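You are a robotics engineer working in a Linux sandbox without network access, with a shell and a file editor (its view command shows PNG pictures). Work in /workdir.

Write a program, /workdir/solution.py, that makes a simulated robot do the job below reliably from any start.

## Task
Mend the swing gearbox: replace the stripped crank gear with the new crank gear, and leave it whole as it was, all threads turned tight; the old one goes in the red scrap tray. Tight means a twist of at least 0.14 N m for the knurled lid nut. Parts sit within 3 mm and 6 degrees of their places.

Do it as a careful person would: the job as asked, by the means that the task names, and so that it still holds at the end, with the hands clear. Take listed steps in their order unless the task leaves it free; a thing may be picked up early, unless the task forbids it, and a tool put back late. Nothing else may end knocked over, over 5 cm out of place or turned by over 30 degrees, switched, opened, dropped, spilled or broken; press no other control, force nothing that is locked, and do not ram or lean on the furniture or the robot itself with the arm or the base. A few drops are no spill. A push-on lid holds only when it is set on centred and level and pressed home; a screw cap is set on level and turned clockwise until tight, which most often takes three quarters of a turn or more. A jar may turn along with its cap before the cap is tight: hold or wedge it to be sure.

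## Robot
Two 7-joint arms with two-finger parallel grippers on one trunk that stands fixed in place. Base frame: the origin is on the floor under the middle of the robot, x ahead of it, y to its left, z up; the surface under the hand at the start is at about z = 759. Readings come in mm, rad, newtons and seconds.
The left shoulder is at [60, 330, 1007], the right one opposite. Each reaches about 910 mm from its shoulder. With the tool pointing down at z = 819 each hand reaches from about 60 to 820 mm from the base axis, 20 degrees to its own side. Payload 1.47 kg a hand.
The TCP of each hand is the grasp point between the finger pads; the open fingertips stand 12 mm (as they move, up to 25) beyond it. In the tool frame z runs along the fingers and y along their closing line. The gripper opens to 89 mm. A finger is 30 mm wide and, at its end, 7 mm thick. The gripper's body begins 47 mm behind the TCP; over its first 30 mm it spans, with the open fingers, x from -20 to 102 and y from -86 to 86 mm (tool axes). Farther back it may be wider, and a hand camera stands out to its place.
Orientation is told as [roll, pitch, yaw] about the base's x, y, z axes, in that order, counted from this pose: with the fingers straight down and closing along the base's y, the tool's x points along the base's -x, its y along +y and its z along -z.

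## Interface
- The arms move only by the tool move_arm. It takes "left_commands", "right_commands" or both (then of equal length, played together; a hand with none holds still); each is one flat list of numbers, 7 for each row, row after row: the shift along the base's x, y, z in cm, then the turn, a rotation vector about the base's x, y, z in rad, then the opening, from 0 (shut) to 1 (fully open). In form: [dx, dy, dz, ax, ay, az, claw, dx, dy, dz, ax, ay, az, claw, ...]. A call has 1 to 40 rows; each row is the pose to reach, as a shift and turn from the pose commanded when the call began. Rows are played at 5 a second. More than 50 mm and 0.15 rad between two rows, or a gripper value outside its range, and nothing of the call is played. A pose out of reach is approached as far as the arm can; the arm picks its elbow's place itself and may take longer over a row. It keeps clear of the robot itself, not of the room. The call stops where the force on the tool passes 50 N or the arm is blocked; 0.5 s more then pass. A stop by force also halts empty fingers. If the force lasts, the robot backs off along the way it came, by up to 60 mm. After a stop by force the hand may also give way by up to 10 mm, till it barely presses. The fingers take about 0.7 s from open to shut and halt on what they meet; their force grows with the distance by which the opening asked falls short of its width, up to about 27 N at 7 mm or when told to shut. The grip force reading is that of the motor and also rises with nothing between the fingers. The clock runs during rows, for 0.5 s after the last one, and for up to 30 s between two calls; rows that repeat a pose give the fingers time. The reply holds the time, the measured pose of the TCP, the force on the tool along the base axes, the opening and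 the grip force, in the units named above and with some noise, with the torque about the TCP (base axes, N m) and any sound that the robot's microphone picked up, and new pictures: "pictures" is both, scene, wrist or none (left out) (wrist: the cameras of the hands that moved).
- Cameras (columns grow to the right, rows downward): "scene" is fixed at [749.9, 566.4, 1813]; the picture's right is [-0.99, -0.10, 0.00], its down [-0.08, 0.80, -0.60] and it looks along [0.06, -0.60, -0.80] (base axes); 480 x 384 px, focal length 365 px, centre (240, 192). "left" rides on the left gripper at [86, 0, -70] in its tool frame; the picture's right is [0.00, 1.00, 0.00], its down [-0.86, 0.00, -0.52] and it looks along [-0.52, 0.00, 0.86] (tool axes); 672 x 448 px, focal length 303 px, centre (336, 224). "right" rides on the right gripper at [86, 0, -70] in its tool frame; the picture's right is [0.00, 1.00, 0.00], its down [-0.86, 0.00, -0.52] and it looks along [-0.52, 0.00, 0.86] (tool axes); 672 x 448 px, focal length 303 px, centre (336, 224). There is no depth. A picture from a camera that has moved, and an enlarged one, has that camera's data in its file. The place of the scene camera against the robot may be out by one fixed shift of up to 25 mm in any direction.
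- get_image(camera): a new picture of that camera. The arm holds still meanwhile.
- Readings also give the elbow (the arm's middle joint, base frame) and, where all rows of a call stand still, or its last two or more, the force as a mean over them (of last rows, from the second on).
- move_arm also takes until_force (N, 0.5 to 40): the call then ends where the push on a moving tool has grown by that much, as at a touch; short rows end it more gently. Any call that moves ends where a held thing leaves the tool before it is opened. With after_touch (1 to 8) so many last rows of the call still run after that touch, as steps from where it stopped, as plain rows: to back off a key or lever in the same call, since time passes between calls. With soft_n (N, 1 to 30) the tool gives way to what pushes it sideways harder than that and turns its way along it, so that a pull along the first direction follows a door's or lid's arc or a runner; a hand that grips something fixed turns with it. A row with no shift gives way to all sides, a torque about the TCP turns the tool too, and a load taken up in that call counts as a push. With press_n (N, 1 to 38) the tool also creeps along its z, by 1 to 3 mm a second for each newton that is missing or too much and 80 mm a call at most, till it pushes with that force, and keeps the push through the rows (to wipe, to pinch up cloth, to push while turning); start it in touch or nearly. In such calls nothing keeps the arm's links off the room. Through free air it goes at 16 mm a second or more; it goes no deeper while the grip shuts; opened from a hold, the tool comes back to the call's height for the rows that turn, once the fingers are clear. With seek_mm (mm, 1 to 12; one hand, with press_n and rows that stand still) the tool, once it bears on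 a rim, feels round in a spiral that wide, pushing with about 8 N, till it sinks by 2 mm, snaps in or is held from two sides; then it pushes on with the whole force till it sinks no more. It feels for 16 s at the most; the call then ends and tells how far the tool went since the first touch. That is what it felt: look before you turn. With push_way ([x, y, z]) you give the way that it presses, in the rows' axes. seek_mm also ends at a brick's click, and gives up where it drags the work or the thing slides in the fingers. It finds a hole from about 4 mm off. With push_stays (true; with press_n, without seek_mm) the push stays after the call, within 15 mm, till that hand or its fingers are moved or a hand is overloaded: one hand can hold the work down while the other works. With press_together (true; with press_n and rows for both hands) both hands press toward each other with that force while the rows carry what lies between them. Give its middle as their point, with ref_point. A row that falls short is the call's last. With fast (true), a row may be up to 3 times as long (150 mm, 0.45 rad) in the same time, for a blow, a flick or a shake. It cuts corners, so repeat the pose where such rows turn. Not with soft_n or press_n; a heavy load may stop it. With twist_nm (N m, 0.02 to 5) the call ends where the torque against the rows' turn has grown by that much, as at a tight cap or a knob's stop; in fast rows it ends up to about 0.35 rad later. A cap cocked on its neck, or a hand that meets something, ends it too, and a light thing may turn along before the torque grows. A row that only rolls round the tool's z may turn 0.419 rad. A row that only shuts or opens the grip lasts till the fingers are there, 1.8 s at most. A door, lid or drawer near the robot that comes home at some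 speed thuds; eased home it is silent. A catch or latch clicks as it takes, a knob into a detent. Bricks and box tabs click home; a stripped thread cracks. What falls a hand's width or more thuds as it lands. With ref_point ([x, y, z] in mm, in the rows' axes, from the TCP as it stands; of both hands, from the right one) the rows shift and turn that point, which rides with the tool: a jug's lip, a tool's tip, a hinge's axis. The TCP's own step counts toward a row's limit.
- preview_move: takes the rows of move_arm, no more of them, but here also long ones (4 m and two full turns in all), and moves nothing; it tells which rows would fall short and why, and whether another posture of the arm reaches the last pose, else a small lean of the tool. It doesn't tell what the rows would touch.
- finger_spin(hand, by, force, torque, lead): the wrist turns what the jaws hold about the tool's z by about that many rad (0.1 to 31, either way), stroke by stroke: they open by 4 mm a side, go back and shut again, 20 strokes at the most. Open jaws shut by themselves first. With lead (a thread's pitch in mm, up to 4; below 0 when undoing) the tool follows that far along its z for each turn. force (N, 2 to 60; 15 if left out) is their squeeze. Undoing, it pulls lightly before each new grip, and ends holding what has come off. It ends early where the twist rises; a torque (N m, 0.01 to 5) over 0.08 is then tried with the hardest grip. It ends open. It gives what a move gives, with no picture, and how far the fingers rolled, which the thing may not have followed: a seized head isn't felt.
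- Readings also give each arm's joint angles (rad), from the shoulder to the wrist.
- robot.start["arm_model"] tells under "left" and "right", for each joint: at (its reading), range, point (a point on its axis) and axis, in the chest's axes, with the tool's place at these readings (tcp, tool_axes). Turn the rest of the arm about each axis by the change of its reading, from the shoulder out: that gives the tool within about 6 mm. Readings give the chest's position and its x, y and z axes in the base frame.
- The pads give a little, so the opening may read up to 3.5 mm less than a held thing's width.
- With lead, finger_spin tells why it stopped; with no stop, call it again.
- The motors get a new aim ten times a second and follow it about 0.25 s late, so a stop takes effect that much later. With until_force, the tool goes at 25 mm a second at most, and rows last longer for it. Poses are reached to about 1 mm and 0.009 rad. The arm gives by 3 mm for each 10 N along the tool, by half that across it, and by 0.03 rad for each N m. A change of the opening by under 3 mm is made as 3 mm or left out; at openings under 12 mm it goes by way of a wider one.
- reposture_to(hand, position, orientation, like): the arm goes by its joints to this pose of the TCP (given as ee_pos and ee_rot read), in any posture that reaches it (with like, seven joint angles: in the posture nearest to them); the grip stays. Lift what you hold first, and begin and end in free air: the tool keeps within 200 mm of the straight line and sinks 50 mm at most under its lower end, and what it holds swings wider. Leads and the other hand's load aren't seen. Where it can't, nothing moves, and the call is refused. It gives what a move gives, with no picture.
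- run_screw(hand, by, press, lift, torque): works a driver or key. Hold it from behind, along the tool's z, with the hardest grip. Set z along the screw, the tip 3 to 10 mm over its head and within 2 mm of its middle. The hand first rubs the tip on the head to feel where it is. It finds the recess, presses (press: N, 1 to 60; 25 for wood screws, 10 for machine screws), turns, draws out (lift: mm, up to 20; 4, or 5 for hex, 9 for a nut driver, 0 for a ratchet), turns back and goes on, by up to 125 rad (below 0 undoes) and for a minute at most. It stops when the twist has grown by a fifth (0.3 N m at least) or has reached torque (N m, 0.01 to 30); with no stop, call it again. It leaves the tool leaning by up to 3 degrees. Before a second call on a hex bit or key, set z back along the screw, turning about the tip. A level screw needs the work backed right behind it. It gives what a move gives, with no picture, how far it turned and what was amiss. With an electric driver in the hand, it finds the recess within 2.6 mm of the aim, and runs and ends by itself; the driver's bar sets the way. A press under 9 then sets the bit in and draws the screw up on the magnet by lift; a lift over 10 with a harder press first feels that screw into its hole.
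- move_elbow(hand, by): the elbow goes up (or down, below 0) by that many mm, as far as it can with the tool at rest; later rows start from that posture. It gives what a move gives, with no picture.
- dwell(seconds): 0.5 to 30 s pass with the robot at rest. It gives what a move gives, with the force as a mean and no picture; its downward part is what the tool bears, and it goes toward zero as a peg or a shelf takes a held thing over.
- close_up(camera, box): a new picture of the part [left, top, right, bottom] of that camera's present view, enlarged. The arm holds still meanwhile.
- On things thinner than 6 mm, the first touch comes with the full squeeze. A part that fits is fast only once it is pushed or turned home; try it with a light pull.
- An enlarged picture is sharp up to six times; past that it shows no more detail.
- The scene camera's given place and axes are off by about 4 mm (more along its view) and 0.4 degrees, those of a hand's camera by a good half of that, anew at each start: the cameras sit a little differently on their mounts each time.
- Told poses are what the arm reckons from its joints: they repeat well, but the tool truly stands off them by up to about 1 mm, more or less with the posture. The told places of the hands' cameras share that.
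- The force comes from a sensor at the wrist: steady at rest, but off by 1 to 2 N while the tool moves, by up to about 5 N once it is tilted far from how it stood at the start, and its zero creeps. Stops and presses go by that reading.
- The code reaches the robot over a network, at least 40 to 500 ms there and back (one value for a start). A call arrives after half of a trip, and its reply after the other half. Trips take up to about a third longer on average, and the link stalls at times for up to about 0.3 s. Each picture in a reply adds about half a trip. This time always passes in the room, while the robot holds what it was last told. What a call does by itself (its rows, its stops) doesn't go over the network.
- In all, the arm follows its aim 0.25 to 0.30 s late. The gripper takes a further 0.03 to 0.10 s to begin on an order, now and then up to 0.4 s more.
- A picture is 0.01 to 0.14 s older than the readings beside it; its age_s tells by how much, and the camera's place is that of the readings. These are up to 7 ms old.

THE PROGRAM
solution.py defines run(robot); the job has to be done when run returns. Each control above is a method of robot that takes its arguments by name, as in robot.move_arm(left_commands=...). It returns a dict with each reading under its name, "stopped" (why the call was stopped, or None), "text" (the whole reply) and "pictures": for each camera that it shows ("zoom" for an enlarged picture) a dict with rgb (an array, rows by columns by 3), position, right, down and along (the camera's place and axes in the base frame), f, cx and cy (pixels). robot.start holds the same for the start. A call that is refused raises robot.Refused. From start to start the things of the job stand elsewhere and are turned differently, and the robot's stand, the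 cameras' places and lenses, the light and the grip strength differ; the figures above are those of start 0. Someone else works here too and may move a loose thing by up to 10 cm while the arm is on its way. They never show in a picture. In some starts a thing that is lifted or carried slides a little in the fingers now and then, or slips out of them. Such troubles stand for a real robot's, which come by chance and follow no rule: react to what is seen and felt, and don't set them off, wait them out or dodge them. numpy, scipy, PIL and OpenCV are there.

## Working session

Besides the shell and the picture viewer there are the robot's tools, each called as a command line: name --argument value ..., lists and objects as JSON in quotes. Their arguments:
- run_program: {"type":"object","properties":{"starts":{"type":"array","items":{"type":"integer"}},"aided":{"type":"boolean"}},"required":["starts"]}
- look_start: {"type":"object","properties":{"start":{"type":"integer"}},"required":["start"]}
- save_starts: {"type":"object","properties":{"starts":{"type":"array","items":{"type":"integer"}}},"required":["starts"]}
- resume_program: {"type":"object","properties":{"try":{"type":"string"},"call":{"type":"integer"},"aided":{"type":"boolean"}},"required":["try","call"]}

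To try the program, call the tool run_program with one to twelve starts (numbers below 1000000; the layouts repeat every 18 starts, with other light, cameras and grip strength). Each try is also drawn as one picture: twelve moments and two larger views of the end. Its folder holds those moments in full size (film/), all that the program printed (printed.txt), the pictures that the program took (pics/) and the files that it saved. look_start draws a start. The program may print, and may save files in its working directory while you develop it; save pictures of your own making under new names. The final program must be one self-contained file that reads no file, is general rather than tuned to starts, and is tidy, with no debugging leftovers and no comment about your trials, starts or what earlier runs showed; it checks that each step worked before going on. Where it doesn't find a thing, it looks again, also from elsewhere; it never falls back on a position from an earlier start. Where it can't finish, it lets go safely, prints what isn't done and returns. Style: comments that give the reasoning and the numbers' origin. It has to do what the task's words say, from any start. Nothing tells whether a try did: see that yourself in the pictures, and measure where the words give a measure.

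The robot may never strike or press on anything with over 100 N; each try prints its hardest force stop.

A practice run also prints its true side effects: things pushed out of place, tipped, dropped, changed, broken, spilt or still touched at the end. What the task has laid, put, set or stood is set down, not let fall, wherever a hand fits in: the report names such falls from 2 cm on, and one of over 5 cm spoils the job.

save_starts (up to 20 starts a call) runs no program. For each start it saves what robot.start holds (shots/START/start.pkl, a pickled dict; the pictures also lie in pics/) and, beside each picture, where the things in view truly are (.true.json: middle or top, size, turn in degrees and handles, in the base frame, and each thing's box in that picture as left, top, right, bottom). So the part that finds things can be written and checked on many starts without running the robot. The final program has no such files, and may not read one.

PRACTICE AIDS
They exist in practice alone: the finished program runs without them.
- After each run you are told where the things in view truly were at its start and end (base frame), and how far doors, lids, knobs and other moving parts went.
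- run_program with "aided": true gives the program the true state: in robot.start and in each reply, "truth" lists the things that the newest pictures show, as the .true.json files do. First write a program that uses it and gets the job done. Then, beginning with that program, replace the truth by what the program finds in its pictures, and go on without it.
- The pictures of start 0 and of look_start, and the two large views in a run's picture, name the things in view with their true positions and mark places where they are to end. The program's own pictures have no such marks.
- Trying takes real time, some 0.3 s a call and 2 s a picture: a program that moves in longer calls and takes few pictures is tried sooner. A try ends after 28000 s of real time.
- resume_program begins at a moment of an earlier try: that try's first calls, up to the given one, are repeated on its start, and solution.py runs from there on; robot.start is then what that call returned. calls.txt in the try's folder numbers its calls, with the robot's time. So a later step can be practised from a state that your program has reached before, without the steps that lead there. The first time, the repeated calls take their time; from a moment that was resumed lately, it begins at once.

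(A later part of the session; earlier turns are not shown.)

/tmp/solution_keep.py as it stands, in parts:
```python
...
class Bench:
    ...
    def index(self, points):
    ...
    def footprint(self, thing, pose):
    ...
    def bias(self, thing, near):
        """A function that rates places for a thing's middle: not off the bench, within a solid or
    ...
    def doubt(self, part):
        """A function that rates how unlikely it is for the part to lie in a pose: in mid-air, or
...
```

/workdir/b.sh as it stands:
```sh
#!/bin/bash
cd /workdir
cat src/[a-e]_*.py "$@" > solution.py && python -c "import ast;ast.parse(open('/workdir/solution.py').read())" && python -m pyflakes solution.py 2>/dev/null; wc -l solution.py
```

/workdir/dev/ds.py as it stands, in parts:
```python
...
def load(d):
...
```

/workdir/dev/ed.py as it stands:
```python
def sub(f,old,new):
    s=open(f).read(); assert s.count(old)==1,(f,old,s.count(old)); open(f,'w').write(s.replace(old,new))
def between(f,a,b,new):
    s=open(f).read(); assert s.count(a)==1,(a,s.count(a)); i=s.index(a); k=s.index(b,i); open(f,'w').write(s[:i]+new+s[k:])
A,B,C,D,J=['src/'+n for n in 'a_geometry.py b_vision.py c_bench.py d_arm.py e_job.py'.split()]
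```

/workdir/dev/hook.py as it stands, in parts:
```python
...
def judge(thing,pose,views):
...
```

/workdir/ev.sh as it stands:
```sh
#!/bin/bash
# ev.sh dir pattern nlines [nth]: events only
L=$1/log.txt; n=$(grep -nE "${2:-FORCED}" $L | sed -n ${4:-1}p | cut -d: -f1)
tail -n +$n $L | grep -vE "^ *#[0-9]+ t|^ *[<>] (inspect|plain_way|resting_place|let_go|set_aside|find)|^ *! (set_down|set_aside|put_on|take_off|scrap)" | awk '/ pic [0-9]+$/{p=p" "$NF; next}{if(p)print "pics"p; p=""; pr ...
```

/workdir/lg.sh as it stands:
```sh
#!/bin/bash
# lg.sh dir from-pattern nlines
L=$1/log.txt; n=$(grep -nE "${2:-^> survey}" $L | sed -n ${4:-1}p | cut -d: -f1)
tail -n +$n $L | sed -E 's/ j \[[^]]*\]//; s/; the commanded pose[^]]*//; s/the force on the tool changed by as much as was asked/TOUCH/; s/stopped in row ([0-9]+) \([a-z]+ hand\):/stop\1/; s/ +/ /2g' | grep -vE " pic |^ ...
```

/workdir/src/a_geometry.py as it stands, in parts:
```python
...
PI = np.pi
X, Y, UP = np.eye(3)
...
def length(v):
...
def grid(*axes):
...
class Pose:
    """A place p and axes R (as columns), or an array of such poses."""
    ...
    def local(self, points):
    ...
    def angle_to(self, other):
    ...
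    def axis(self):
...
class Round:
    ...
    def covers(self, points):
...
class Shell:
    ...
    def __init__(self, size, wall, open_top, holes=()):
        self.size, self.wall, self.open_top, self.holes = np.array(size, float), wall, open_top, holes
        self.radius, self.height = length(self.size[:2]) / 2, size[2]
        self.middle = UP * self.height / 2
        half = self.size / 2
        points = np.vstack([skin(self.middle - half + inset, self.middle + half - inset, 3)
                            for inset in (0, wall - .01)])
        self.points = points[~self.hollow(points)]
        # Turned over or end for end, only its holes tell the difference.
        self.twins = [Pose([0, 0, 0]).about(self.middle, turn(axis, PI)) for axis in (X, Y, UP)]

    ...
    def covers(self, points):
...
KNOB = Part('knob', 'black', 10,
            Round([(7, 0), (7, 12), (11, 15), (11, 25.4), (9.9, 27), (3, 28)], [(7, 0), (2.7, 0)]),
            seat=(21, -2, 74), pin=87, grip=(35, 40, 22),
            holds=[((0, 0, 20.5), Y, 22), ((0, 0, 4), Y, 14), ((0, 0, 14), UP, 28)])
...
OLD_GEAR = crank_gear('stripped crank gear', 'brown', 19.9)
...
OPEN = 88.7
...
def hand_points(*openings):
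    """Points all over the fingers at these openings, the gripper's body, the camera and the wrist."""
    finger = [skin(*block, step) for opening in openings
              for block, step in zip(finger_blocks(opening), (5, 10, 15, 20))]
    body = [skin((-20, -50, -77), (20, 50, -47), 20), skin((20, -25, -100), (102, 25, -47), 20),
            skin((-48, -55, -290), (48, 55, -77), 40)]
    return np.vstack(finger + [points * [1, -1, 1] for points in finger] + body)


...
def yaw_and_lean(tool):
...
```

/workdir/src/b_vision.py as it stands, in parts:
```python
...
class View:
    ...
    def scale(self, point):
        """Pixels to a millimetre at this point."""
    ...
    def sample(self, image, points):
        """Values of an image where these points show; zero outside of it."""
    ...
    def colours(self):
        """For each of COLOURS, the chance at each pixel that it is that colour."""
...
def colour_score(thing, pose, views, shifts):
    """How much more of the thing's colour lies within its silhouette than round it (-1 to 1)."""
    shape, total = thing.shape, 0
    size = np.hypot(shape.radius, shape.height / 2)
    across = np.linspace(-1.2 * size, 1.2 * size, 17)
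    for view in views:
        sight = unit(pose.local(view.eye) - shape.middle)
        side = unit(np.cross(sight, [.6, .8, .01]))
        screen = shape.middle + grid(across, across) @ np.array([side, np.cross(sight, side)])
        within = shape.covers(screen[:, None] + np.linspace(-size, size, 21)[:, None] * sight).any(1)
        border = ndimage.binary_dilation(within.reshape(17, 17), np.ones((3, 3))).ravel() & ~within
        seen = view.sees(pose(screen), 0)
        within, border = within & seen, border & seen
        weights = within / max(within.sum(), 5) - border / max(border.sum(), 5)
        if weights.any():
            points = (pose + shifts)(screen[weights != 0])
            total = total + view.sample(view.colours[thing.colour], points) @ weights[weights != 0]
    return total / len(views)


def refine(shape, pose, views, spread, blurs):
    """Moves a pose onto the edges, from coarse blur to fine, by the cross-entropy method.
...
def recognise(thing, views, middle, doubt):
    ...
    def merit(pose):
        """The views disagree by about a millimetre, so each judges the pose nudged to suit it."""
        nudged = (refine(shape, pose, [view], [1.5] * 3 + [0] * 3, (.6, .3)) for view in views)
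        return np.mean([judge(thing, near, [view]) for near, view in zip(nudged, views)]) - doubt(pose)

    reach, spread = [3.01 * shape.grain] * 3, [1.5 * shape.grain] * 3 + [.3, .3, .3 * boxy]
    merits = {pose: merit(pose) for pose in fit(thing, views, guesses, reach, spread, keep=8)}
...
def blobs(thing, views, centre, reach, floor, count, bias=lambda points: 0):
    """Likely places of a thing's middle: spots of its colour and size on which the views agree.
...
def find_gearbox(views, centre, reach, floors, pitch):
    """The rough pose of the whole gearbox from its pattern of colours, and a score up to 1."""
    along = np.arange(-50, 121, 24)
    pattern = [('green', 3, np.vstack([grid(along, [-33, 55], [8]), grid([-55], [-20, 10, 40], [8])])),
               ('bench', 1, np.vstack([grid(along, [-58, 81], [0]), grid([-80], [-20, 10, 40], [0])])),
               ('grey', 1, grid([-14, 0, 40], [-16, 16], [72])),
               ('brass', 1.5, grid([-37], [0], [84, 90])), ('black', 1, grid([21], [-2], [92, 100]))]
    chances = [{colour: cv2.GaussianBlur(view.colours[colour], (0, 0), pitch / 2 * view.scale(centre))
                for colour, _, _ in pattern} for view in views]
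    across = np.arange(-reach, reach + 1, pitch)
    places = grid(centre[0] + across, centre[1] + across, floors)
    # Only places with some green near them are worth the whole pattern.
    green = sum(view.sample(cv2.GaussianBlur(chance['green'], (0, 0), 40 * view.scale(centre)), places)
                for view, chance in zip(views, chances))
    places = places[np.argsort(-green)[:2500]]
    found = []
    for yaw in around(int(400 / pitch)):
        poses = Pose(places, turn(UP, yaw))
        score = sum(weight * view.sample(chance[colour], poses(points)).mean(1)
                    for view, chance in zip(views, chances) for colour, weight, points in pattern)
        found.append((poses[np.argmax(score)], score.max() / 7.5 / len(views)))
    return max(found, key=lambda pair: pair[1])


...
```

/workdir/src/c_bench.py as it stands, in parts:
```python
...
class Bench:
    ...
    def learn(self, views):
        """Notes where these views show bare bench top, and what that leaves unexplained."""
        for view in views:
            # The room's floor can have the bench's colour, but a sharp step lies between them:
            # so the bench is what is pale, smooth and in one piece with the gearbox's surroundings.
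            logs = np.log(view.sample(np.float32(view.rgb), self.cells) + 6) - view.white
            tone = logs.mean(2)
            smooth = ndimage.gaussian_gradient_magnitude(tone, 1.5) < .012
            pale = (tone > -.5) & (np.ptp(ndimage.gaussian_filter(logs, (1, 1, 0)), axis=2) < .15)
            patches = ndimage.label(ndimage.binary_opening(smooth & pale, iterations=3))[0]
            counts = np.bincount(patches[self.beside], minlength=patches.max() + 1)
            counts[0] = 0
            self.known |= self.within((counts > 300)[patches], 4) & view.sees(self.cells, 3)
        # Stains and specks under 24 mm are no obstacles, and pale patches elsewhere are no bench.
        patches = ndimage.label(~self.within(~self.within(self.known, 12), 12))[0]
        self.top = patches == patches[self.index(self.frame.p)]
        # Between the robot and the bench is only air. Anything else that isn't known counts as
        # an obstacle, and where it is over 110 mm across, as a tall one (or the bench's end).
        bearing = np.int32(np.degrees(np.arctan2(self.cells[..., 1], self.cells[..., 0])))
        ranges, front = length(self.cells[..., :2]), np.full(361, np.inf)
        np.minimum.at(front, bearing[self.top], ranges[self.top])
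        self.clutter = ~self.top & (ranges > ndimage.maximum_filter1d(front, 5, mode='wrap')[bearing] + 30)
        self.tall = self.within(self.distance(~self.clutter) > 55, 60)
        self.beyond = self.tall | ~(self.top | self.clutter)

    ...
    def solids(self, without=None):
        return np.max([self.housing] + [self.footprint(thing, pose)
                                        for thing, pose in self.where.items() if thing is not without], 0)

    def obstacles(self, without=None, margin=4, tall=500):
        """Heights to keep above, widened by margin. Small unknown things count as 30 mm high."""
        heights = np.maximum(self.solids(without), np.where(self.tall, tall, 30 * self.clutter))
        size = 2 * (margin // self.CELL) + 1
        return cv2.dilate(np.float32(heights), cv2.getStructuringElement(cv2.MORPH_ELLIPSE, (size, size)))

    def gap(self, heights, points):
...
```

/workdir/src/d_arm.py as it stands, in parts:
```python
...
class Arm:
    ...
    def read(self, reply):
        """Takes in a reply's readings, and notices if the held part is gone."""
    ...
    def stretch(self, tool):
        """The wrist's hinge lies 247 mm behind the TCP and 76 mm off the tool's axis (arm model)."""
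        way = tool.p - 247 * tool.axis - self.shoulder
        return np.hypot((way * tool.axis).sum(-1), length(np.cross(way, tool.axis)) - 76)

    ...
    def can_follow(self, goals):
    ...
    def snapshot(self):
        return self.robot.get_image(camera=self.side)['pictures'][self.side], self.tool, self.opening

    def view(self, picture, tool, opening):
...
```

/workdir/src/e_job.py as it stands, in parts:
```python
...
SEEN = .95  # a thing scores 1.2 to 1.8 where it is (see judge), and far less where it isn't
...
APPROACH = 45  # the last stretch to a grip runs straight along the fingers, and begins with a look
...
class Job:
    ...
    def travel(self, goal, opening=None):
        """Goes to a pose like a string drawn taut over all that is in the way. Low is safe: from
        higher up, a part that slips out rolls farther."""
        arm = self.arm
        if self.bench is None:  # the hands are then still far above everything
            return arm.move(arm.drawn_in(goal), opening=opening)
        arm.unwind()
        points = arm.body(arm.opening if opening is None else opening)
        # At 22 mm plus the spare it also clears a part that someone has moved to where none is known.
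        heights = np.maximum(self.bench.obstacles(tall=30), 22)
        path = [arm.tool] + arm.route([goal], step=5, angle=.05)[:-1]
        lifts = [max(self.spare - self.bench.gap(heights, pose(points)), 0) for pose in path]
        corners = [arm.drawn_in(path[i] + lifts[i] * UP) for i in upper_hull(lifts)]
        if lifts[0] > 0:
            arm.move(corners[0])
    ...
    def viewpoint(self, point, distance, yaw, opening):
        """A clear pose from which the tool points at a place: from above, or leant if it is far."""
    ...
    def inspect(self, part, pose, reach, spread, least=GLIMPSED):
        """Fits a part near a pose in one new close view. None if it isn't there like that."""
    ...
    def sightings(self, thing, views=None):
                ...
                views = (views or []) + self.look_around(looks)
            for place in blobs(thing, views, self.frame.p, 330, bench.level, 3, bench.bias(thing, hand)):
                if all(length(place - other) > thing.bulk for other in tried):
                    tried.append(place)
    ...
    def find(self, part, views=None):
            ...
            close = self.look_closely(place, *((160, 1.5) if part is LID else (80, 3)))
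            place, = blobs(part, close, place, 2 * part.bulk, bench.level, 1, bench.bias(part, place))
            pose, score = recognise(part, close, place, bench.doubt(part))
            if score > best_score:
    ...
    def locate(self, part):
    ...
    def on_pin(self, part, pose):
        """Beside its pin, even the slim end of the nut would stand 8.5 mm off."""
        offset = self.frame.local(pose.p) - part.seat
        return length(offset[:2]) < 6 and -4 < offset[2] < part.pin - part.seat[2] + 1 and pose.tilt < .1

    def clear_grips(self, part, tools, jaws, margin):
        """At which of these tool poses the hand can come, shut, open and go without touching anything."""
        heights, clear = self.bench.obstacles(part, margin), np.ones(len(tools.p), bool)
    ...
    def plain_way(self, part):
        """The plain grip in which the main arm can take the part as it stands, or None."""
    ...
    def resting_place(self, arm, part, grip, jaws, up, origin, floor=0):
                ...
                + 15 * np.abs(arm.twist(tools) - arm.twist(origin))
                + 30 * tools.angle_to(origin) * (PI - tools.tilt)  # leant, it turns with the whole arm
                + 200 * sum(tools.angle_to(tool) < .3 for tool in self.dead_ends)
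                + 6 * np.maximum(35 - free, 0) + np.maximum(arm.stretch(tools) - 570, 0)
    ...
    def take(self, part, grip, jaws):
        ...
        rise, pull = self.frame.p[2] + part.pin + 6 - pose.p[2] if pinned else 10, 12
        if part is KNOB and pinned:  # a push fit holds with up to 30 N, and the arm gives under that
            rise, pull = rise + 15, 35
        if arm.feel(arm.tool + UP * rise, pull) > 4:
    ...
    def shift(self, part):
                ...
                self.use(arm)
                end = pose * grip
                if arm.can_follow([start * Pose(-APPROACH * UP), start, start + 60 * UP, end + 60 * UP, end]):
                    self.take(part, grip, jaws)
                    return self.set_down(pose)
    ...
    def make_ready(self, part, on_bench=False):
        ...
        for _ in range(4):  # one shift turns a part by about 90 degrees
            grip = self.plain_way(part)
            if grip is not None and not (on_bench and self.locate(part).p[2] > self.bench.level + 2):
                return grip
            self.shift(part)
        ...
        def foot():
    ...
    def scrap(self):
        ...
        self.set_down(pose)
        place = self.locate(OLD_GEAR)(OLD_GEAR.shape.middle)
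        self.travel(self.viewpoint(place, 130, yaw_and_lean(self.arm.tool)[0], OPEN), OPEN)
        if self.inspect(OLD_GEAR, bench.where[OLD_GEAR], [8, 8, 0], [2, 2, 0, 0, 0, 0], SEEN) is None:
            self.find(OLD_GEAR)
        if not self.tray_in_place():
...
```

```bash
cd /workdir && cp -r src /tmp/src_before_tidy && python - <<'EOF'
exec(open('dev/ed.py').read())
sub(A,"""        self.size, self.wall, self.open_top, self.holes = np.array(size, float), wall, open_top, holes
""","""        self.size, self.wall = np.array(size, float), wall
        self.open_top, self.holes = open_top, holes
""")
sub(A,'''"""Points all over the fingers at these openings, the gripper's body, the camera and the wrist."""''',
 '''"""Points all over the fingers at these openings, and over body, camera and wrist."""''')
sub(B,"""        within = shape.covers(screen[:, None] + np.linspace(-size, size, 21)[:, None] * sight).any(1)
""","""        rays = screen[:, None] + np.linspace(-size, size, 21)[:, None] * sight
        within = shape.covers(rays).any(1)
""")
sub(B,"""        nudged = (refine(shape, pose, [view], [1.5] * 3 + [0] * 3, (.6, .3)) for view in views)
        return np.mean([judge(thing, near, [view]) for near, view in zip(nudged, views)]) - doubt(pose)
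""","""        nudged = (refine(shape, pose, [view], [1.5] * 3 + [0] * 3, (.6, .3)) for view in views)
        scores = [judge(thing, near, [view]) for near, view in zip(nudged, views)]
        return np.mean(scores) - doubt(pose)
""")
between(B,"    along = np.arange(-50, 121, 24)\n","    places = places[np.argsort(-green)[:2500]]","""    along, abreast = np.arange(-50, 121, 24), [-20, 10, 40]
    plate = np.vstack([grid(along, [-33, 55], [8]), grid([-55], abreast, [8])])
    beside = np.vstack([grid(along, [-58, 81], [0]), grid([-80], abreast, [0])])
    pattern = [('green', 3, plate), ('bench', 1, beside),  # colour, weight and points
               ('grey', 1, grid([-14, 0, 40], [-16, 16], [72])),
               ('brass', 1.5, grid([-37], [0], [84, 90])),
               ('black', 1, grid([21], [-2], [92, 100]))]

    def blurred(view, colour, width):
        return cv2.GaussianBlur(view.colours[colour], (0, 0), width * view.scale(centre))

    chances = [{colour: blurred(view, colour, pitch / 2) for colour, _, _ in pattern}
               for view in views]
    across = np.arange(-reach, reach + 1, pitch)
    places = grid(centre[0] + across, centre[1] + across, floors)
    # Only places with some green near them are worth the whole pattern.
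    green = sum(view.sample(blurred(view, 'green', 40), places) for view in views)
""")
sub(C,"""        self.clutter = ~self.top & (ranges > ndimage.maximum_filter1d(front, 5, mode='wrap')[bearing] + 30)
""","""        front = ndimage.maximum_filter1d(front, 5, mode='wrap')
        self.clutter = ~self.top & (ranges > front[bearing] + 30)
""")
sub(C,"""        return np.max([self.housing] + [self.footprint(thing, pose)
                                        for thing, pose in self.where.items() if thing is not without], 0)
""","""        others = [self.footprint(thing, pose) for thing, pose in self.where.items()
                  if thing is not without]
        return np.max([self.housing] + others, 0)
""")
sub(C,"""        size = 2 * (margin // self.CELL) + 1
        return cv2.dilate(np.float32(heights), cv2.getStructuringElement(cv2.MORPH_ELLIPSE, (size, size)))
""","""        disc = cv2.getStructuringElement(cv2.MORPH_ELLIPSE, (2 * (margin // self.CELL) + 1,) * 2)
        return cv2.dilate(np.float32(heights), disc)
""")
sub(D,'''"""The wrist's hinge lies 247 mm behind the TCP and 76 mm off the tool's axis (arm model)."""''',
'''"""By the arm model, the wrist's hinge lies 247 mm behind the TCP and 76 off its axis."""''')
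sub(D,"""        return self.robot.get_image(camera=self.side)['pictures'][self.side], self.tool, self.opening
""","""        picture = self.robot.get_image(camera=self.side)['pictures'][self.side]
        return picture, self.tool, self.opening
""")
sub(J,"# At 22 mm plus the spare it also clears a part that someone has moved to where none is known.",
"# At 22 mm plus the spare it also clears a part that someone has moved unnoticed.")
sub(J,"""            for place in blobs(thing, views, self.frame.p, 330, bench.level, 3, bench.bias(thing, hand)):
""","""            bias = bench.bias(thing, hand)
            for place in blobs(thing, views, self.frame.p, 330, bench.level, 3, bias):
""")
sub(J,"""            place, = blobs(part, close, place, 2 * part.bulk, bench.level, 1, bench.bias(part, place))
""","""            bias = bench.bias(part, place)
            place, = blobs(part, close, place, 2 * part.bulk, bench.level, 1, bias)
""")
sub(J,"""        offset = self.frame.local(pose.p) - part.seat
        return length(offset[:2]) < 6 and -4 < offset[2] < part.pin - part.seat[2] + 1 and pose.tilt < .1
""","""        foot = self.frame.local(pose.p)
        return (length((foot - part.seat)[:2]) < 6 and part.seat[2] - 4 < foot[2] < part.pin + 1
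                and pose.tilt < .1)
""")
sub(J,'''"""At which of these tool poses the hand can come, shut, open and go without touching anything."""''',
'''"""At which of these tool poses the hand can come, shut, open and go untouched."""''')
sub(J,"""                + 30 * tools.angle_to(origin) * (PI - tools.tilt)  # leant, it turns with the whole arm
""","""                + 30 * tools.angle_to(origin) * (PI - tools.tilt)  # leant, the whole arm turns
""")
sub(J,"""        if part is KNOB and pinned:  # a push fit holds with up to 30 N, and the arm gives under that
""","""        if part is KNOB and pinned:  # a push fit holds with up to 30 N, under which the arm gives
""")
sub(J,"""                end = pose * grip
                if arm.can_follow([start * Pose(-APPROACH * UP), start, start + 60 * UP, end + 60 * UP, end]):
""","""                before, end = start * Pose(-APPROACH * UP), pose * grip
                if arm.can_follow([before, start, start + 60 * UP, end + 60 * UP, end]):
""")
sub(J,"""            grip = self.plain_way(part)
            if grip is not None and not (on_bench and self.locate(part).p[2] > self.bench.level + 2):
""","""            grip, raised = self.plain_way(part), self.locate(part).p[2] > self.bench.level + 2
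            if grip is not None and not (on_bench and raised):
""")
sub(J,"""        place = self.locate(OLD_GEAR)(OLD_GEAR.shape.middle)
        self.travel(self.viewpoint(place, 130, yaw_and_lean(self.arm.tool)[0], OPEN), OPEN)
        if self.inspect(OLD_GEAR, bench.where[OLD_GEAR], [8, 8, 0], [2, 2, 0, 0, 0, 0], SEEN) is None:
""","""        pose = self.locate(OLD_GEAR)
        yaw = yaw_and_lean(self.arm.tool)[0]
        self.travel(self.viewpoint(pose(OLD_GEAR.shape.middle), 130, yaw, OPEN), OPEN)
        if self.inspect(OLD_GEAR, pose, [8, 8, 0], [2, 2, 0, 0, 0, 0], SEEN) is None:
""")
EOF
sed -n 240,268p src/b_vision.py; for f in src/*.py; do awk -v f=$(basename $f) 'length>100{print f":"NR": "$0}' $f; done; ./b.sh dev/hook.py
```

```text
    return [points[i] for i in peaks(points * [1, 1, .3], scores, 2 * thing.bulk, count)]


def find_gearbox(views, centre, reach, floors, pitch):
    """The rough pose of the whole gearbox from its pattern of colours, and a score up to 1."""
    along, abreast = np.arange(-50, 121, 24), [-20, 10, 40]
    plate = np.vstack([grid(along, [-33, 55], [8]), grid([-55], abreast, [8])])
    beside = np.vstack([grid(along, [-58, 81], [0]), grid([-80], abreast, [0])])
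    pattern = [('green', 3, plate), ('bench', 1, beside),  # colour, weight and points
               ('grey', 1, grid([-14, 0, 40], [-16, 16], [72])),
               ('brass', 1.5, grid([-37], [0], [84, 90])),
               ('black', 1, grid([21], [-2], [92, 100]))]

    def blurred(view, colour, width):
        return cv2.GaussianBlur(view.colours[colour], (0, 0), width * view.scale(centre))

    chances = [{colour: blurred(view, colour, pitch / 2) for colour, _, _ in pattern}
               for view in views]
    across = np.arange(-reach, reach + 1, pitch)
    places = grid(centre[0] + across, centre[1] + across, floors)
    # Only places with some green near them are worth the whole pattern.
    green = sum(view.sample(blurred(view, 'green', 40), places) for view in views)
    places = places[np.argsort(-green)[:2500]]
    found = []
    for yaw in around(int(400 / pitch)):
        poses = Pose(places, turn(UP, yaw))
        score = sum(weight * view.sample(chance[colour], poses(points)).mean(1)
                    for view, chance in zip(views, chances) for colour, weight, points in pattern)
        found.append((poses[np.argmax(score)], score.max() / 7.5 / len(views)))
1817 solution.py
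```

run_program --starts '[77]' --aided true

```text
start 77: the program ran to its end; ended at 633 s after 195 calls; force stops 0; side effects: none; picture: runs/056_start77/film.png
truly, at the start (base frame, mm): new crank gear middle [468.0, 399.0, 772.0], turned 22.0 degrees; gearbox lid middle [567.0, 437.0, 823.0], turned -45.0 degrees; knurled lid nut middle [541.0, 463.0, 841.0], turned -45.0 degrees; swing knob middle [580.0, 421.0, 847.0], turned -45.0 degrees; swing scrap top [428.0, 561.0, 763.0], turned 173.0 degrees; red scrap tray middle [428.0, 561.0, 771.0], turned 173.0 degrees
truly, at the end (base frame, mm): new crank gear middle [561.0, 440.0, 812.0], turned 22.0 degrees; gearbox lid middle [568.0, 437.0, 823.0], turned -45.0 degrees; knurled lid nut middle [541.0, 463.0, 841.0], turned -51.0 degrees; swing knob middle [580.0, 421.0, 847.0], turned -46.0 degrees; stripped crank gear middle [434.0, 561.0, 776.0], turned -60.0 degrees; swing scrap top [428.0, 561.0, 763.0], turned 173.0 degrees; red scrap tray middle [428.0, 561.0, 771.0], turned 173.0 degrees
truly, parts that move: press ram slides from 0 (shut) to 44 (open) mm: -0 at the start, -0 to -0 on the way, -0 at the end; left front guard clip turns from 0 (shut) to 90 (open) degrees: 90 at the start, 90 to 90 on the way, 90 at the end
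The gearbox is mended.
calls 195 clock 632.8 cpu 32
```

run_program --starts '[1008,1009,1010,1011,1012,1013,1014,1015,1016,1017,1018,1019]' --aided true

```text
start 1008: the program ran to its end; ended at 688 s after 212 calls; force stops 0; side effects: none; picture: runs/057_start1008/film.png
truly, at the start (base frame, mm): new crank gear middle [647.0, 138.0, 772.0], turned 40.0 degrees; gearbox lid middle [610.0, -42.0, 823.0], turned -90.0 degrees; knurled lid nut middle [610.0, -5.0, 841.0], turned -90.0 degrees; swing knob middle [608.0, -63.0, 847.0], turned -90.0 degrees; swing scrap top [505.0, 47.0, 763.0], turned -92.0 degrees; red scrap tray middle [505.0, 47.0, 771.0], turned -92.0 degrees
truly, at the end (base frame, mm): new crank gear middle [608.0, -36.0, 812.0], turned 25.0 degrees; worm wheel middle [608.0, -63.0, 812.0], turned -90.0 degrees; gearbox lid middle [611.0, -43.0, 823.0], turned -90.0 degrees; knurled lid nut middle [610.0, -5.0, 841.0], turned -103.0 degrees; swing knob middle [608.0, -63.0, 847.0], turned -61.0 degrees; stripped crank gear middle [508.0, 48.0, 776.0], turned -90.0 degrees; swing scrap top [505.0, 47.0, 763.0], turned -92.0 degrees
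truly, parts that move: press ram slides from 0 (shut) to 44 (open) mm: -0 at the start, -0 to -0 on the way, -0 at the end
The gearbox is mended.
calls 212 clock 688.3 cpu 33

start 1009: the program ran to its end; ended at 685 s after 224 calls; force stops 0; side effects: none; picture: runs/057_start1009/film.png
truly, at the start (base frame, mm): new crank gear middle [674.0, 15.0, 772.0], turned -141.0 degrees; gearbox lid middle [610.0, -142.0, 823.0], turned -90.0 degrees; knurled lid nut middle [610.0, -105.0, 841.0], turned -90.0 degrees; swing knob middle [608.0, -163.0, 847.0], turned -90.0 degrees; swing scrap top [511.0, -113.0, 763.0], turned -101.0 degrees; red scrap tray middle [511.0, -113.0, 771.0], turned -101.0 degrees
truly, at the end (base frame, mm): new crank gear middle [608.0, -136.0, 812.0], turned -155.0 degrees; gearbox lid middle [610.0, -142.0, 823.0], turned -90.0 degrees; knurled lid nut middle [610.0, -105.0, 841.0], turned 14.0 degrees; swing knob middle [608.0, -163.0, 847.0], turned -90.0 degrees; stripped crank gear middle [516.0, -113.0, 776.0], turned -75.0 degrees; swing scrap top [511.0, -113.0, 763.0], turned -101.0 degrees
truly, parts that move: press ram slides from 0 (shut) to 44 (open) mm: -0 at the start, -0 to -0 on the way, -0 at the end; press lever turns from 0 (shut) to 115 (open) degrees: -0 at the start, -0 to -0 on the way, -0 at the end
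fit the lid: the lid is not where it was; trying again
The gearbox is mended.
calls 224 clock 684.5 cpu 51

start 1010: the program ran to its end; ended at 637 s after 195 calls; force stops 0; side effects: none; picture: runs/057_start1010/film.png
truly, at the start (base frame, mm): new crank gear middle [439.0, -19.0, 772.0], turned 96.0 degrees; gearbox lid middle [510.0, -42.0, 823.0], turned -90.0 degrees; knurled lid nut middle [510.0, -5.0, 841.0], turned -90.0 degrees; swing knob middle [508.0, -63.0, 847.0], turned -90.0 degrees; swing scrap top [484.0, 135.0, 763.0], turned -69.0 degrees; red scrap tray middle [484.0, 135.0, 771.0], turned -69.0 degrees
truly, at the end (base frame, mm): new crank gear middle [508.0, -36.0, 812.0], turned 156.0 degrees; worm wheel middle [508.0, -63.0, 812.0], turned -74.0 degrees; gearbox lid middle [511.0, -43.0, 823.0], turned -90.0 degrees; knurled lid nut middle [510.0, -5.0, 841.0], turned -98.0 degrees; swing knob middle [508.0, -63.0, 847.0], turned -75.0 degrees; stripped crank gear middle [487.0, 123.0, 776.0], turned -90.0 degrees; swing scrap top [484.0, 135.0, 763.0], turned -69.0 degrees
truly, parts that move: press ram slides from 0 (shut) to 44 (open) mm: -0 at the start, -0 to -0 on the way, -0 at the end; press lever turns from 0 (shut) to 115 (open) degrees: -0 at the start, -0 to -0 on the way, -0 at the end
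The gearbox is mended.
calls 195 clock 636.5 cpu 33

start 1011: the program ran to its end; ended at 623 s after 206 calls; force stops 0; side effects: none; picture: runs/057_start1011/film.png
truly, at the start (base frame, mm): new crank gear middle [597.0, 90.0, 772.0], turned 138.0 degrees; gearbox lid middle [510.0, -92.0, 823.0], turned -90.0 degrees; knurled lid nut middle [510.0, -55.0, 841.0], turned -90.0 degrees; swing knob middle [508.0, -113.0, 847.0], turned -90.0 degrees; swing scrap top [502.0, 58.0, 763.0], turned 92.0 degrees; red scrap tray middle [502.0, 58.0, 771.0], turned 92.0 degrees
truly, at the end (base frame, mm): new crank gear middle [508.0, -86.0, 812.0], turned -177.0 degrees; worm wheel middle [508.0, -113.0, 812.0], turned -104.0 degrees; gearbox lid middle [511.0, -93.0, 823.0], turned -90.0 degrees; knurled lid nut middle [510.0, -55.0, 841.0], turned -39.0 degrees; swing knob middle [508.0, -113.0, 847.0], turned -74.0 degrees; stripped crank gear middle [504.0, 50.0, 776.0], turned -90.0 degrees; swing scrap top [502.0, 58.0, 763.0], turned 92.0 degrees
truly, parts that move: press ram slides from 0 (shut) to 44 (open) mm: -0 at the start, -0 to -0 on the way, -0 at the end; press lever turns from 0 (shut) to 115 (open) degrees: -0 at the start, -0 to -0 on the way, -0 at the end
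The gearbox is mended.
calls 206 clock 623.2 cpu 33

start 1012: the program ran to its end; ended at 615 s after 202 calls; force stops 0; side effects: none; picture: runs/057_start1012/film.png
truly, at the start (base frame, mm): new crank gear middle [519.0, -99.0, 772.0], turned -85.0 degrees; gearbox lid middle [610.0, -142.0, 823.0], turned -90.0 degrees; knurled lid nut middle [610.0, -105.0, 841.0], turned -90.0 degrees; swing knob middle [608.0, -163.0, 847.0], turned -90.0 degrees; swing scrap top [572.0, 39.0, 763.0], turned 8.0 degrees; red scrap tray middle [572.0, 39.0, 771.0], turned 8.0 degrees
truly, at the end (base frame, mm): new crank gear middle [608.0, -136.0, 812.0], turned -99.0 degrees; gearbox lid middle [611.0, -142.0, 823.0], turned -90.0 degrees; knurled lid nut middle [610.0, -105.0, 841.0], turned 17.0 degrees; swing knob middle [608.0, -163.0, 847.0], turned -91.0 degrees; stripped crank gear middle [569.0, 36.0, 776.0], turned -91.0 degrees; swing scrap top [572.0, 39.0, 763.0], turned 8.0 degrees
truly, parts that move: press ram slides from 0 (shut) to 44 (open) mm: -0 at the start, -0 to -0 on the way, -0 at the end
The gearbox is mended.
calls 202 clock 615.1 cpu 34

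start 1013: the program ran to its end; ended at 629 s after 217 calls; force stops 0; side effects: none; picture: runs/057_start1013/film.png
truly, at the start (base frame, mm): new crank gear middle [468.0, 399.0, 772.0], turned 22.0 degrees; gearbox lid middle [567.0, 437.0, 823.0], turned -45.0 degrees; knurled lid nut middle [541.0, 463.0, 841.0], turned -45.0 degrees; swing knob middle [580.0, 421.0, 847.0], turned -45.0 degrees; swing scrap top [428.0, 561.0, 763.0], turned 173.0 degrees; red scrap tray middle [428.0, 561.0, 771.0], turned 173.0 degrees
truly, at the end (base frame, mm): new crank gear middle [561.0, 440.0, 812.0], turned 22.0 degrees; worm wheel middle [580.0, 421.0, 812.0], turned 59.0 degrees; gearbox lid middle [568.0, 437.0, 823.0], turned -45.0 degrees; knurled lid nut middle [541.0, 463.0, 841.0], turned -47.0 degrees; swing knob middle [580.0, 421.0, 847.0], turned -45.0 degrees; stripped crank gear middle [434.0, 562.0, 776.0], turned -45.0 degrees; swing scrap top [428.0, 561.0, 763.0], turned 173.0 degrees; red scrap tray middle [428.0, 561.0, 771.0], turned 173.0 degrees
truly, parts that move: press ram slides from 0 (shut) to 44 (open) mm: -0 at the start, -0 to -0 on the way, -0 at the end; press lever turns from 0 (shut) to 115 (open) degrees: -0 at the start, -0 to -0 on the way, -0 at the end; left front guard clip turns from 0 (shut) to 90 (open) degrees: 90 at the start, 90 to 90 on the way, 90 at the end
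fit the worm wheel: the worm wheel is not where it was; trying again
The gearbox is mended.
calls 217 clock 629.1 cpu 45

start 1014: the program ran to its end; ended at 594 s after 198 calls; force stops 0; side effects: none; picture: runs/057_start1014/film.png
truly, at the start (base frame, mm): new crank gear middle [515.0, 15.0, 772.0], turned -98.0 degrees; gearbox lid middle [610.0, -42.0, 823.0], turned -90.0 degrees; knurled lid nut middle [610.0, -5.0, 841.0], turned -90.0 degrees; swing knob middle [608.0, -63.0, 847.0], turned -90.0 degrees; swing scrap top [604.0, 146.0, 763.0], turned -51.0 degrees; red scrap tray middle [604.0, 146.0, 771.0], turned -51.0 degrees
truly, at the end (base frame, mm): new crank gear middle [608.0, -36.0, 812.0], turned -93.0 degrees; worm wheel middle [608.0, -63.0, 812.0], turned -90.0 degrees; gearbox lid middle [610.0, -43.0, 823.0], turned -91.0 degrees; knurled lid nut middle [610.0, -5.0, 841.0], turned -99.0 degrees; swing knob middle [608.0, -63.0, 847.0], turned -61.0 degrees; stripped crank gear middle [609.0, 143.0, 776.0], turned -90.0 degrees; swing scrap top [604.0, 146.0, 763.0], turned -51.0 degrees
truly, parts that move: press ram slides from 0 (shut) to 44 (open) mm: -0 at the start, -0 to -0 on the way, -0 at the end
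The gearbox is mended.
calls 198 clock 593.7 cpu 33

start 1015: the program ran to its end; ended at 651 s after 202 calls; force stops 0; side effects: none; picture: runs/057_start1015/film.png
truly, at the start (base frame, mm): new crank gear middle [633.0, 100.0, 772.0], turned 24.0 degrees; gearbox lid middle [560.0, -92.0, 823.0], turned -90.0 degrees; knurled lid nut middle [560.0, -55.0, 841.0], turned -90.0 degrees; swing knob middle [558.0, -113.0, 847.0], turned -90.0 degrees; swing scrap top [501.0, 35.0, 763.0], turned -87.0 degrees; red scrap tray middle [501.0, 35.0, 771.0], turned -87.0 degrees
truly, at the end (base frame, mm): new crank gear middle [558.0, -86.0, 812.0], turned 8.0 degrees; worm wheel middle [558.0, -113.0, 812.0], turned -90.0 degrees; gearbox lid middle [561.0, -92.0, 823.0], turned -90.0 degrees; knurled lid nut middle [560.0, -55.0, 841.0], turned -114.0 degrees; swing knob middle [558.0, -113.0, 847.0], turned -91.0 degrees; stripped crank gear middle [501.0, 38.0, 776.0], turned -90.0 degrees; swing scrap top [501.0, 35.0, 763.0], turned -87.0 degrees
truly, parts that move: press ram slides from 0 (shut) to 44 (open) mm: -0 at the start, -0 to -0 on the way, -0 at the end
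The gearbox is mended.
calls 202 clock 651.0 cpu 33

start 1016: the program ran to its end; ended at 575 s after 187 calls; force stops 0; side effects: none; picture: runs/057_start1016/film.png
truly, at the start (base frame, mm): new crank gear middle [699.0, 95.0, 772.0], turned -138.0 degrees; gearbox lid middle [610.0, -42.0, 823.0], turned -90.0 degrees; knurled lid nut middle [610.0, -5.0, 841.0], turned -90.0 degrees; swing knob middle [608.0, -63.0, 847.0], turned -90.0 degrees; swing scrap top [586.0, 112.0, 763.0], turned 53.0 degrees; red scrap tray middle [586.0, 112.0, 771.0], turned 53.0 degrees
truly, at the end (base frame, mm): new crank gear middle [608.0, -36.0, 812.0], turned -152.0 degrees; worm wheel middle [608.0, -63.0, 812.0], turned -90.0 degrees; gearbox lid middle [610.0, -42.0, 823.0], turned -90.0 degrees; knurled lid nut middle [610.0, -5.0, 841.0], turned -100.0 degrees; swing knob middle [608.0, -63.0, 847.0], turned -60.0 degrees; stripped crank gear middle [584.0, 111.0, 776.0], turned -105.0 degrees; swing scrap top [586.0, 112.0, 763.0], turned 53.0 degrees
truly, parts that move: press ram slides from 0 (shut) to 44 (open) mm: -0 at the start, -0 to -0 on the way, -0 at the end
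The gearbox is mended.
calls 187 clock 574.7 cpu 33

start 1017: the program ran to its end; ended at 697 s after 215 calls; force stops 0; side effects: none; picture: runs/057_start1017/film.png
truly, at the start (base frame, mm): new crank gear middle [589.0, 42.0, 772.0], turned 131.0 degrees; gearbox lid middle [660.0, -92.0, 823.0], turned -90.0 degrees; knurled lid nut middle [660.0, -55.0, 841.0], turned -90.0 degrees; swing knob middle [658.0, -113.0, 847.0], turned -90.0 degrees; swing scrap top [563.0, -89.0, 763.0], turned 180.0 degrees; red scrap tray middle [563.0, -89.0, 771.0], turned 180.0 degrees
truly, at the end (base frame, mm): new crank gear middle [658.0, -86.0, 812.0], turned 116.0 degrees; gearbox lid middle [660.0, -92.0, 823.0], turned -90.0 degrees; knurled lid nut middle [660.0, -55.0, 841.0], turned -79.0 degrees; swing knob middle [658.0, -113.0, 847.0], turned -90.0 degrees; stripped crank gear middle [574.0, -86.0, 776.0], turned -90.0 degrees; swing scrap top [563.0, -89.0, 763.0], turned 180.0 degrees
truly, parts that move: press ram slides from 0 (shut) to 44 (open) mm: -0 at the start, -0 to -0 on the way, -0 at the end
fit the lid: the lid is not where it was; trying again
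The gearbox is mended.
calls 215 clock 696.8 cpu 49

start 1018: the program ran to its end; ended at 728 s after 227 calls; force stops 0; side effects: none; picture: runs/057_start1018/film.png
truly, at the start (base frame, mm): new crank gear middle [493.0, 117.0, 772.0], turned 38.0 degrees; gearbox lid middle [567.0, -58.0, 823.0], turned -45.0 degrees; knurled lid nut middle [541.0, -32.0, 841.0], turned -45.0 degrees; swing knob middle [581.0, -74.0, 847.0], turned -45.0 degrees; swing scrap top [422.0, -20.0, 763.0], turned -92.0 degrees; red scrap tray middle [422.0, -20.0, 771.0], turned -92.0 degrees
truly, at the end (base frame, mm): new crank gear middle [562.0, -55.0, 812.0], turned 23.0 degrees; gearbox lid middle [568.0, -58.0, 823.0], turned -45.0 degrees; knurled lid nut middle [541.0, -32.0, 841.0], turned 30.0 degrees; swing knob middle [581.0, -74.0, 847.0], turned -45.0 degrees; stripped crank gear middle [421.0, -9.0, 776.0], turned -60.0 degrees; swing scrap top [422.0, -20.0, 763.0], turned -92.0 degrees; sponge middle [495.0, 566.0, 916.0]; nail brush middle [580.0, 637.0, 917.0], turned -53.0 degrees
truly, parts that move: press ram slides from 0 (shut) to 44 (open) mm: -0 at the start, -0 to -0 on the way, -0 at the end
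fit the worm wheel: the fingers did not close on the worm wheel; trying again
The gearbox is mended.
calls 227 clock 727.7 cpu 46

start 1019: the program ran to its end; ended at 690 s after 235 calls; force stops 0; side effects: none; picture: runs/057_start1019/film.png
truly, at the start (base frame, mm): new crank gear middle [516.0, 151.0, 772.0], turned 71.0 degrees; gearbox lid middle [560.0, -92.0, 823.0], turned -90.0 degrees; knurled lid nut middle [560.0, -55.0, 841.0], turned -90.0 degrees; swing knob middle [558.0, -113.0, 847.0], turned -90.0 degrees; swing scrap top [470.0, -16.0, 763.0], turned -102.0 degrees; red scrap tray middle [470.0, -16.0, 771.0], turned -102.0 degrees
truly, at the end (base frame, mm): new crank gear middle [558.0, -86.0, 812.0], turned 63.0 degrees; gearbox lid middle [560.0, -92.0, 823.0], turned -90.0 degrees; knurled lid nut middle [560.0, -55.0, 841.0], turned 27.0 degrees; swing knob middle [558.0, -113.0, 847.0], turned -90.0 degrees; stripped crank gear middle [475.0, -13.0, 776.0], turned -75.0 degrees; swing scrap top [470.0, -16.0, 763.0], turned -102.0 degrees
truly, parts that move: press ram slides from 0 (shut) to 44 (open) mm: -0 at the start, -0 to -0 on the way, -0 at the end; press lever turns from 0 (shut) to 115 (open) degrees: -0 at the start, -0 to -0 on the way, -0 at the end
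The gearbox is mended.
calls 235 clock 689.9 cpu 65
```

```bash
cd /workdir && cat > dev/nut.py <<'EOF'
import sys,re,pickle
for d in sys.argv[1:]:
    L=open(d+'/log.txt').read()
    i=L.rindex('> tighten'); seg=L[i:L.index('< tighten',i)]
    rolls=[(float(m[1]),int(m[2]),'T' if 'rose to' in m[3] else m[3][3:40] or '-') for m in re.finditer(r"rolled: (-?[\d.]+)', 'strokes: (\d+)'(.*?)\]",seg)]
    P=pickle.load(open(d+'/pics.pkl','rb'))
    a=int(re.findall(r'pic (\d+)',L[:i])[-1]); b=int(re.search(r'pic (\d+)',L[i:])[1])
    def g(n):
        o=[o for o in P[n]['truth'] or [] if o['name']=='knurled lid nut']
        return o[0] if o else None
    A,B=g(a),g(b)
    k=[k for k in A if 'turn' in k or 'yaw' in k][0] if A else None
    print(d[5:],rolls,'first %.1f'%sum(r[0] for r in rolls[:-1]),A and B and ('turned %.0f z %.2f'%((B[k]-A[k]+180)%360-180,B['centre'][2])))
EOF
python dev/nut.py runs/05[3-7]*; ./lg.sh runs/057_start1018 "> put_on worm" 14; ./ev.sh runs/057_start1019 "> fit_tray" 14
```

```text
053_start62 [(20.944, 7, '-'), (4.503, 4, 'T'), (6.004, 6, '-')] first 25.4 turned -31 z 841.00
054_start55 [(20.071, 7, '-'), (5.393, 4, 'T'), (0.017, 2, 'T')] first 25.5 turned -26 z 841.00
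054_start60 [(20.944, 7, '-'), (4.503, 4, 'T'), (5.777, 6, 'T')] first 25.4 turned -30 z 841.00
054_start61 [(21.118, 7, '-'), (4.416, 4, 'T'), (0.017, 2, 'T')] first 25.5 turned -26 z 841.00
055_start64 [(20.769, 7, '-'), (4.485, 4, 'T'), (2.985, 4, 'T')] first 25.3 turned -23 z 841.00
055_start65 [(20.071, 7, '-'), (5.428, 4, 'T'), (0.367, 2, 'T')] first 25.5 turned -28 z 841.00
055_start66 [(20.071, 7, '-'), (5.393, 4, 'T'), (0.017, 2, 'T')] first 25.5 turned -28 z 841.00
055_start67 [(19.722, 7, '-'), (5.428, 4, 'T'), (4.119, 5, 'T')] first 25.2 turned -27 z 841.00
055_start68 [(21.118, 7, '-'), (4.067, 4, 'T'), (0.017, 2, 'T')] first 25.2 turned -28 z 841.00
055_start69 [(19.897, 7, '-'), (5.219, 4, 'T'), (0.017, 2, 'T')] first 25.1 turned -27 z 841.00
055_start70 [(19.548, 7, '-'), (5.393, 4, 'T'), (0.017, 2, 'T')] first 24.9 turned -27 z 841.00
055_start71 [(19.722, 7, '-'), (5.376, 4, 'T'), (0.017, 2, 'T')] first 25.1 turned -28 z 841.00
056_start77 [(20.595, 7, '-'), (4.939, 4, 'T'), (6.004, 6, '-')] first 25.5 turned -31 z 841.00
057_start1008 [(20.944, 7, '-'), (4.503, 4, 'T'), (6.004, 6, '-')] first 25.4 turned -32 z 841.00
057_start1009 [(20.071, 7, '-'), (5.428, 4, 'T'), (2.129, 5, 'T')] first 25.5 turned -30 z 841.00
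057_start1010 [(21.118, 7, '-'), (4.224, 4, 'T'), (6.004, 6, '-')] first 25.3 turned -28 z 841.00
057_start1011 [(21.118, 7, '-'), (4.503, 4, 'T'), (0.017, 2, 'T')] first 25.6 turned -29 z 841.00
057_start1012 [(20.071, 7, '-'), (5.411, 4, 'T'), (0.035, 2, 'T')] first 25.5 turned -28 z 841.00
057_start1013 [(20.595, 7, '-'), (4.939, 4, 'T'), (0.017, 2, 'T')] first 25.5 turned -29 z 841.00
057_start1014 [(20.944, 7, '-'), (4.503, 4, 'T'), (0.017, 2, 'T')] first 25.4 turned -28 z 841.00
057_start1015 [(21.118, 7, '-'), (3.892, 4, 'T'), (6.004, 4, '-')] first 25.0 turned -32 z 841.00
057_start1016 [(20.944, 7, '-'), (4.52, 4, 'T'), (0.035, 2, 'T')] first 25.5 turned -30 z 841.00
057_start1017 [(19.722, 7, '-'), (5.393, 4, 'T'), (6.004, 5, '-')] first 25.1 turned -28 z 841.00
057_start1018 [(20.769, 7, '-'), (4.52, 4, 'T'), (0.017, 2, 'T')] first 25.3 turned -29 z 841.00
057_start1019 [(20.071, 7, '-'), (5.428, 4, 'T'), (0.035, 2, 'T')] first 25.5 turned -29 z 841.00
> put_on worm wheel 
 > plain_way worm wheel 
 < plain_way <[ 0. 0. 42.5] yaw 15 lean 0> 0.0s 
 > take worm wheel <[ 0. 0. 42.5] yaw 15 lean 0> [28,13] 
  #124 t409.2 r 6r <[576.2 78.3 846.4] yaw -30 lean 0> F [ 0.6 -0.2 0. ] w 28.0 e 162 
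   judge inspect worm wheel 1.74 <[577. 78.5 758.8] hd -45 tilt 0.0> ERR [ 0.03 0.51 -0.2 ]
  #126 t411.4 r 2r <[576.8 78.5 830.8] yaw -30 lean 0> F [ 0.6 -0.3 -0.1] w 28.0 e 157 
  #127 t413.2 r 4r <[577.3 78.3 832. ] yaw -30 lean 0> F [ 0.8 -0.3 -0.2] w 28.0 e 156 
  #128 t414.9 r 4r <[577.3 78.5 830.9] yaw -30 lean 0> F [ 0.5 -0.2 -0.1] w 28.0 e 157 
  #129 t418.0 r 11r <[576.7 78.9 801.4] yaw -30 lean 0> F [ 0.4 -0.3 -0.4] w 28.0 e 147 {'until_force': 5} 
  #130 t419.9 r 3r <[576.7 78.9 801.6] yaw -30 lean 0> F [ 0.6 -0.6 -0.2] w 0.0 e 147 
  #131 t421.8 r 3r <[576.8 78.8 801.6] yaw -30 lean 0> F [ 0.4 -0.4 -0.3] w 28.0 e 147 
  #132 t423.1 r 2r <[576.6 78.3 832.2] yaw -30 lean 0> F [ 1.1 -0.1 -0.4] w 28.0 e 158 
 ! take Setback('the fingers did not close on the worm wheel')
> fit_tray [v,v,v] [477.45 -9.45 767.3 ] [0. 0.17 0.35 0.52 0.7 0.87 1.05 1.22 1.4 1.57 1.75 1.92 
judge <genexpr> scrap tray 1.49 <[471.1 -15.7 759.3] hd 77 tilt 0.0> ERR [1.07 0.3 0.8 ]
judge <genexpr> scrap tray 0.83 <[463.3 -4.2 759.3] hd 168 tilt 0.0> ERR [-6.73 11.78 0.8 ]
< fit_tray True 0.9s 
pics 6 7 8
recognise new crank gear [518.7 140.55 767.3 ] 0.82 <[516.2 151.6 759.6] hd -85 tilt 0.7> ERR [53.37 61.67 0.63]
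pics 9 10 11
recognise new crank gear [ 522.45 -215.7 782.3 ] 0.33 <[ 516.9 -204.5 787. ] hd 178 tilt 97.1> ERR [ 40.96 -294.61 13.43]
pics 12 13 14
recognise new crank gear [ 529.95 -234.45 767.3 ] 0.10 <[ 538.1 -249.6 773.3] hd -90 tilt 103.8> ERR [ 75.19 -326.95 -1.75]
pics 15 16 17 18 19
recognise new crank gear [458.7 80.55 767.3 ] 1.41 <[462.5 90.2 759.3] hd 158 tilt 0.3> ERR [-0.48 0.23 0.34]
< survey None 53.2s 
> take_off knob 
```

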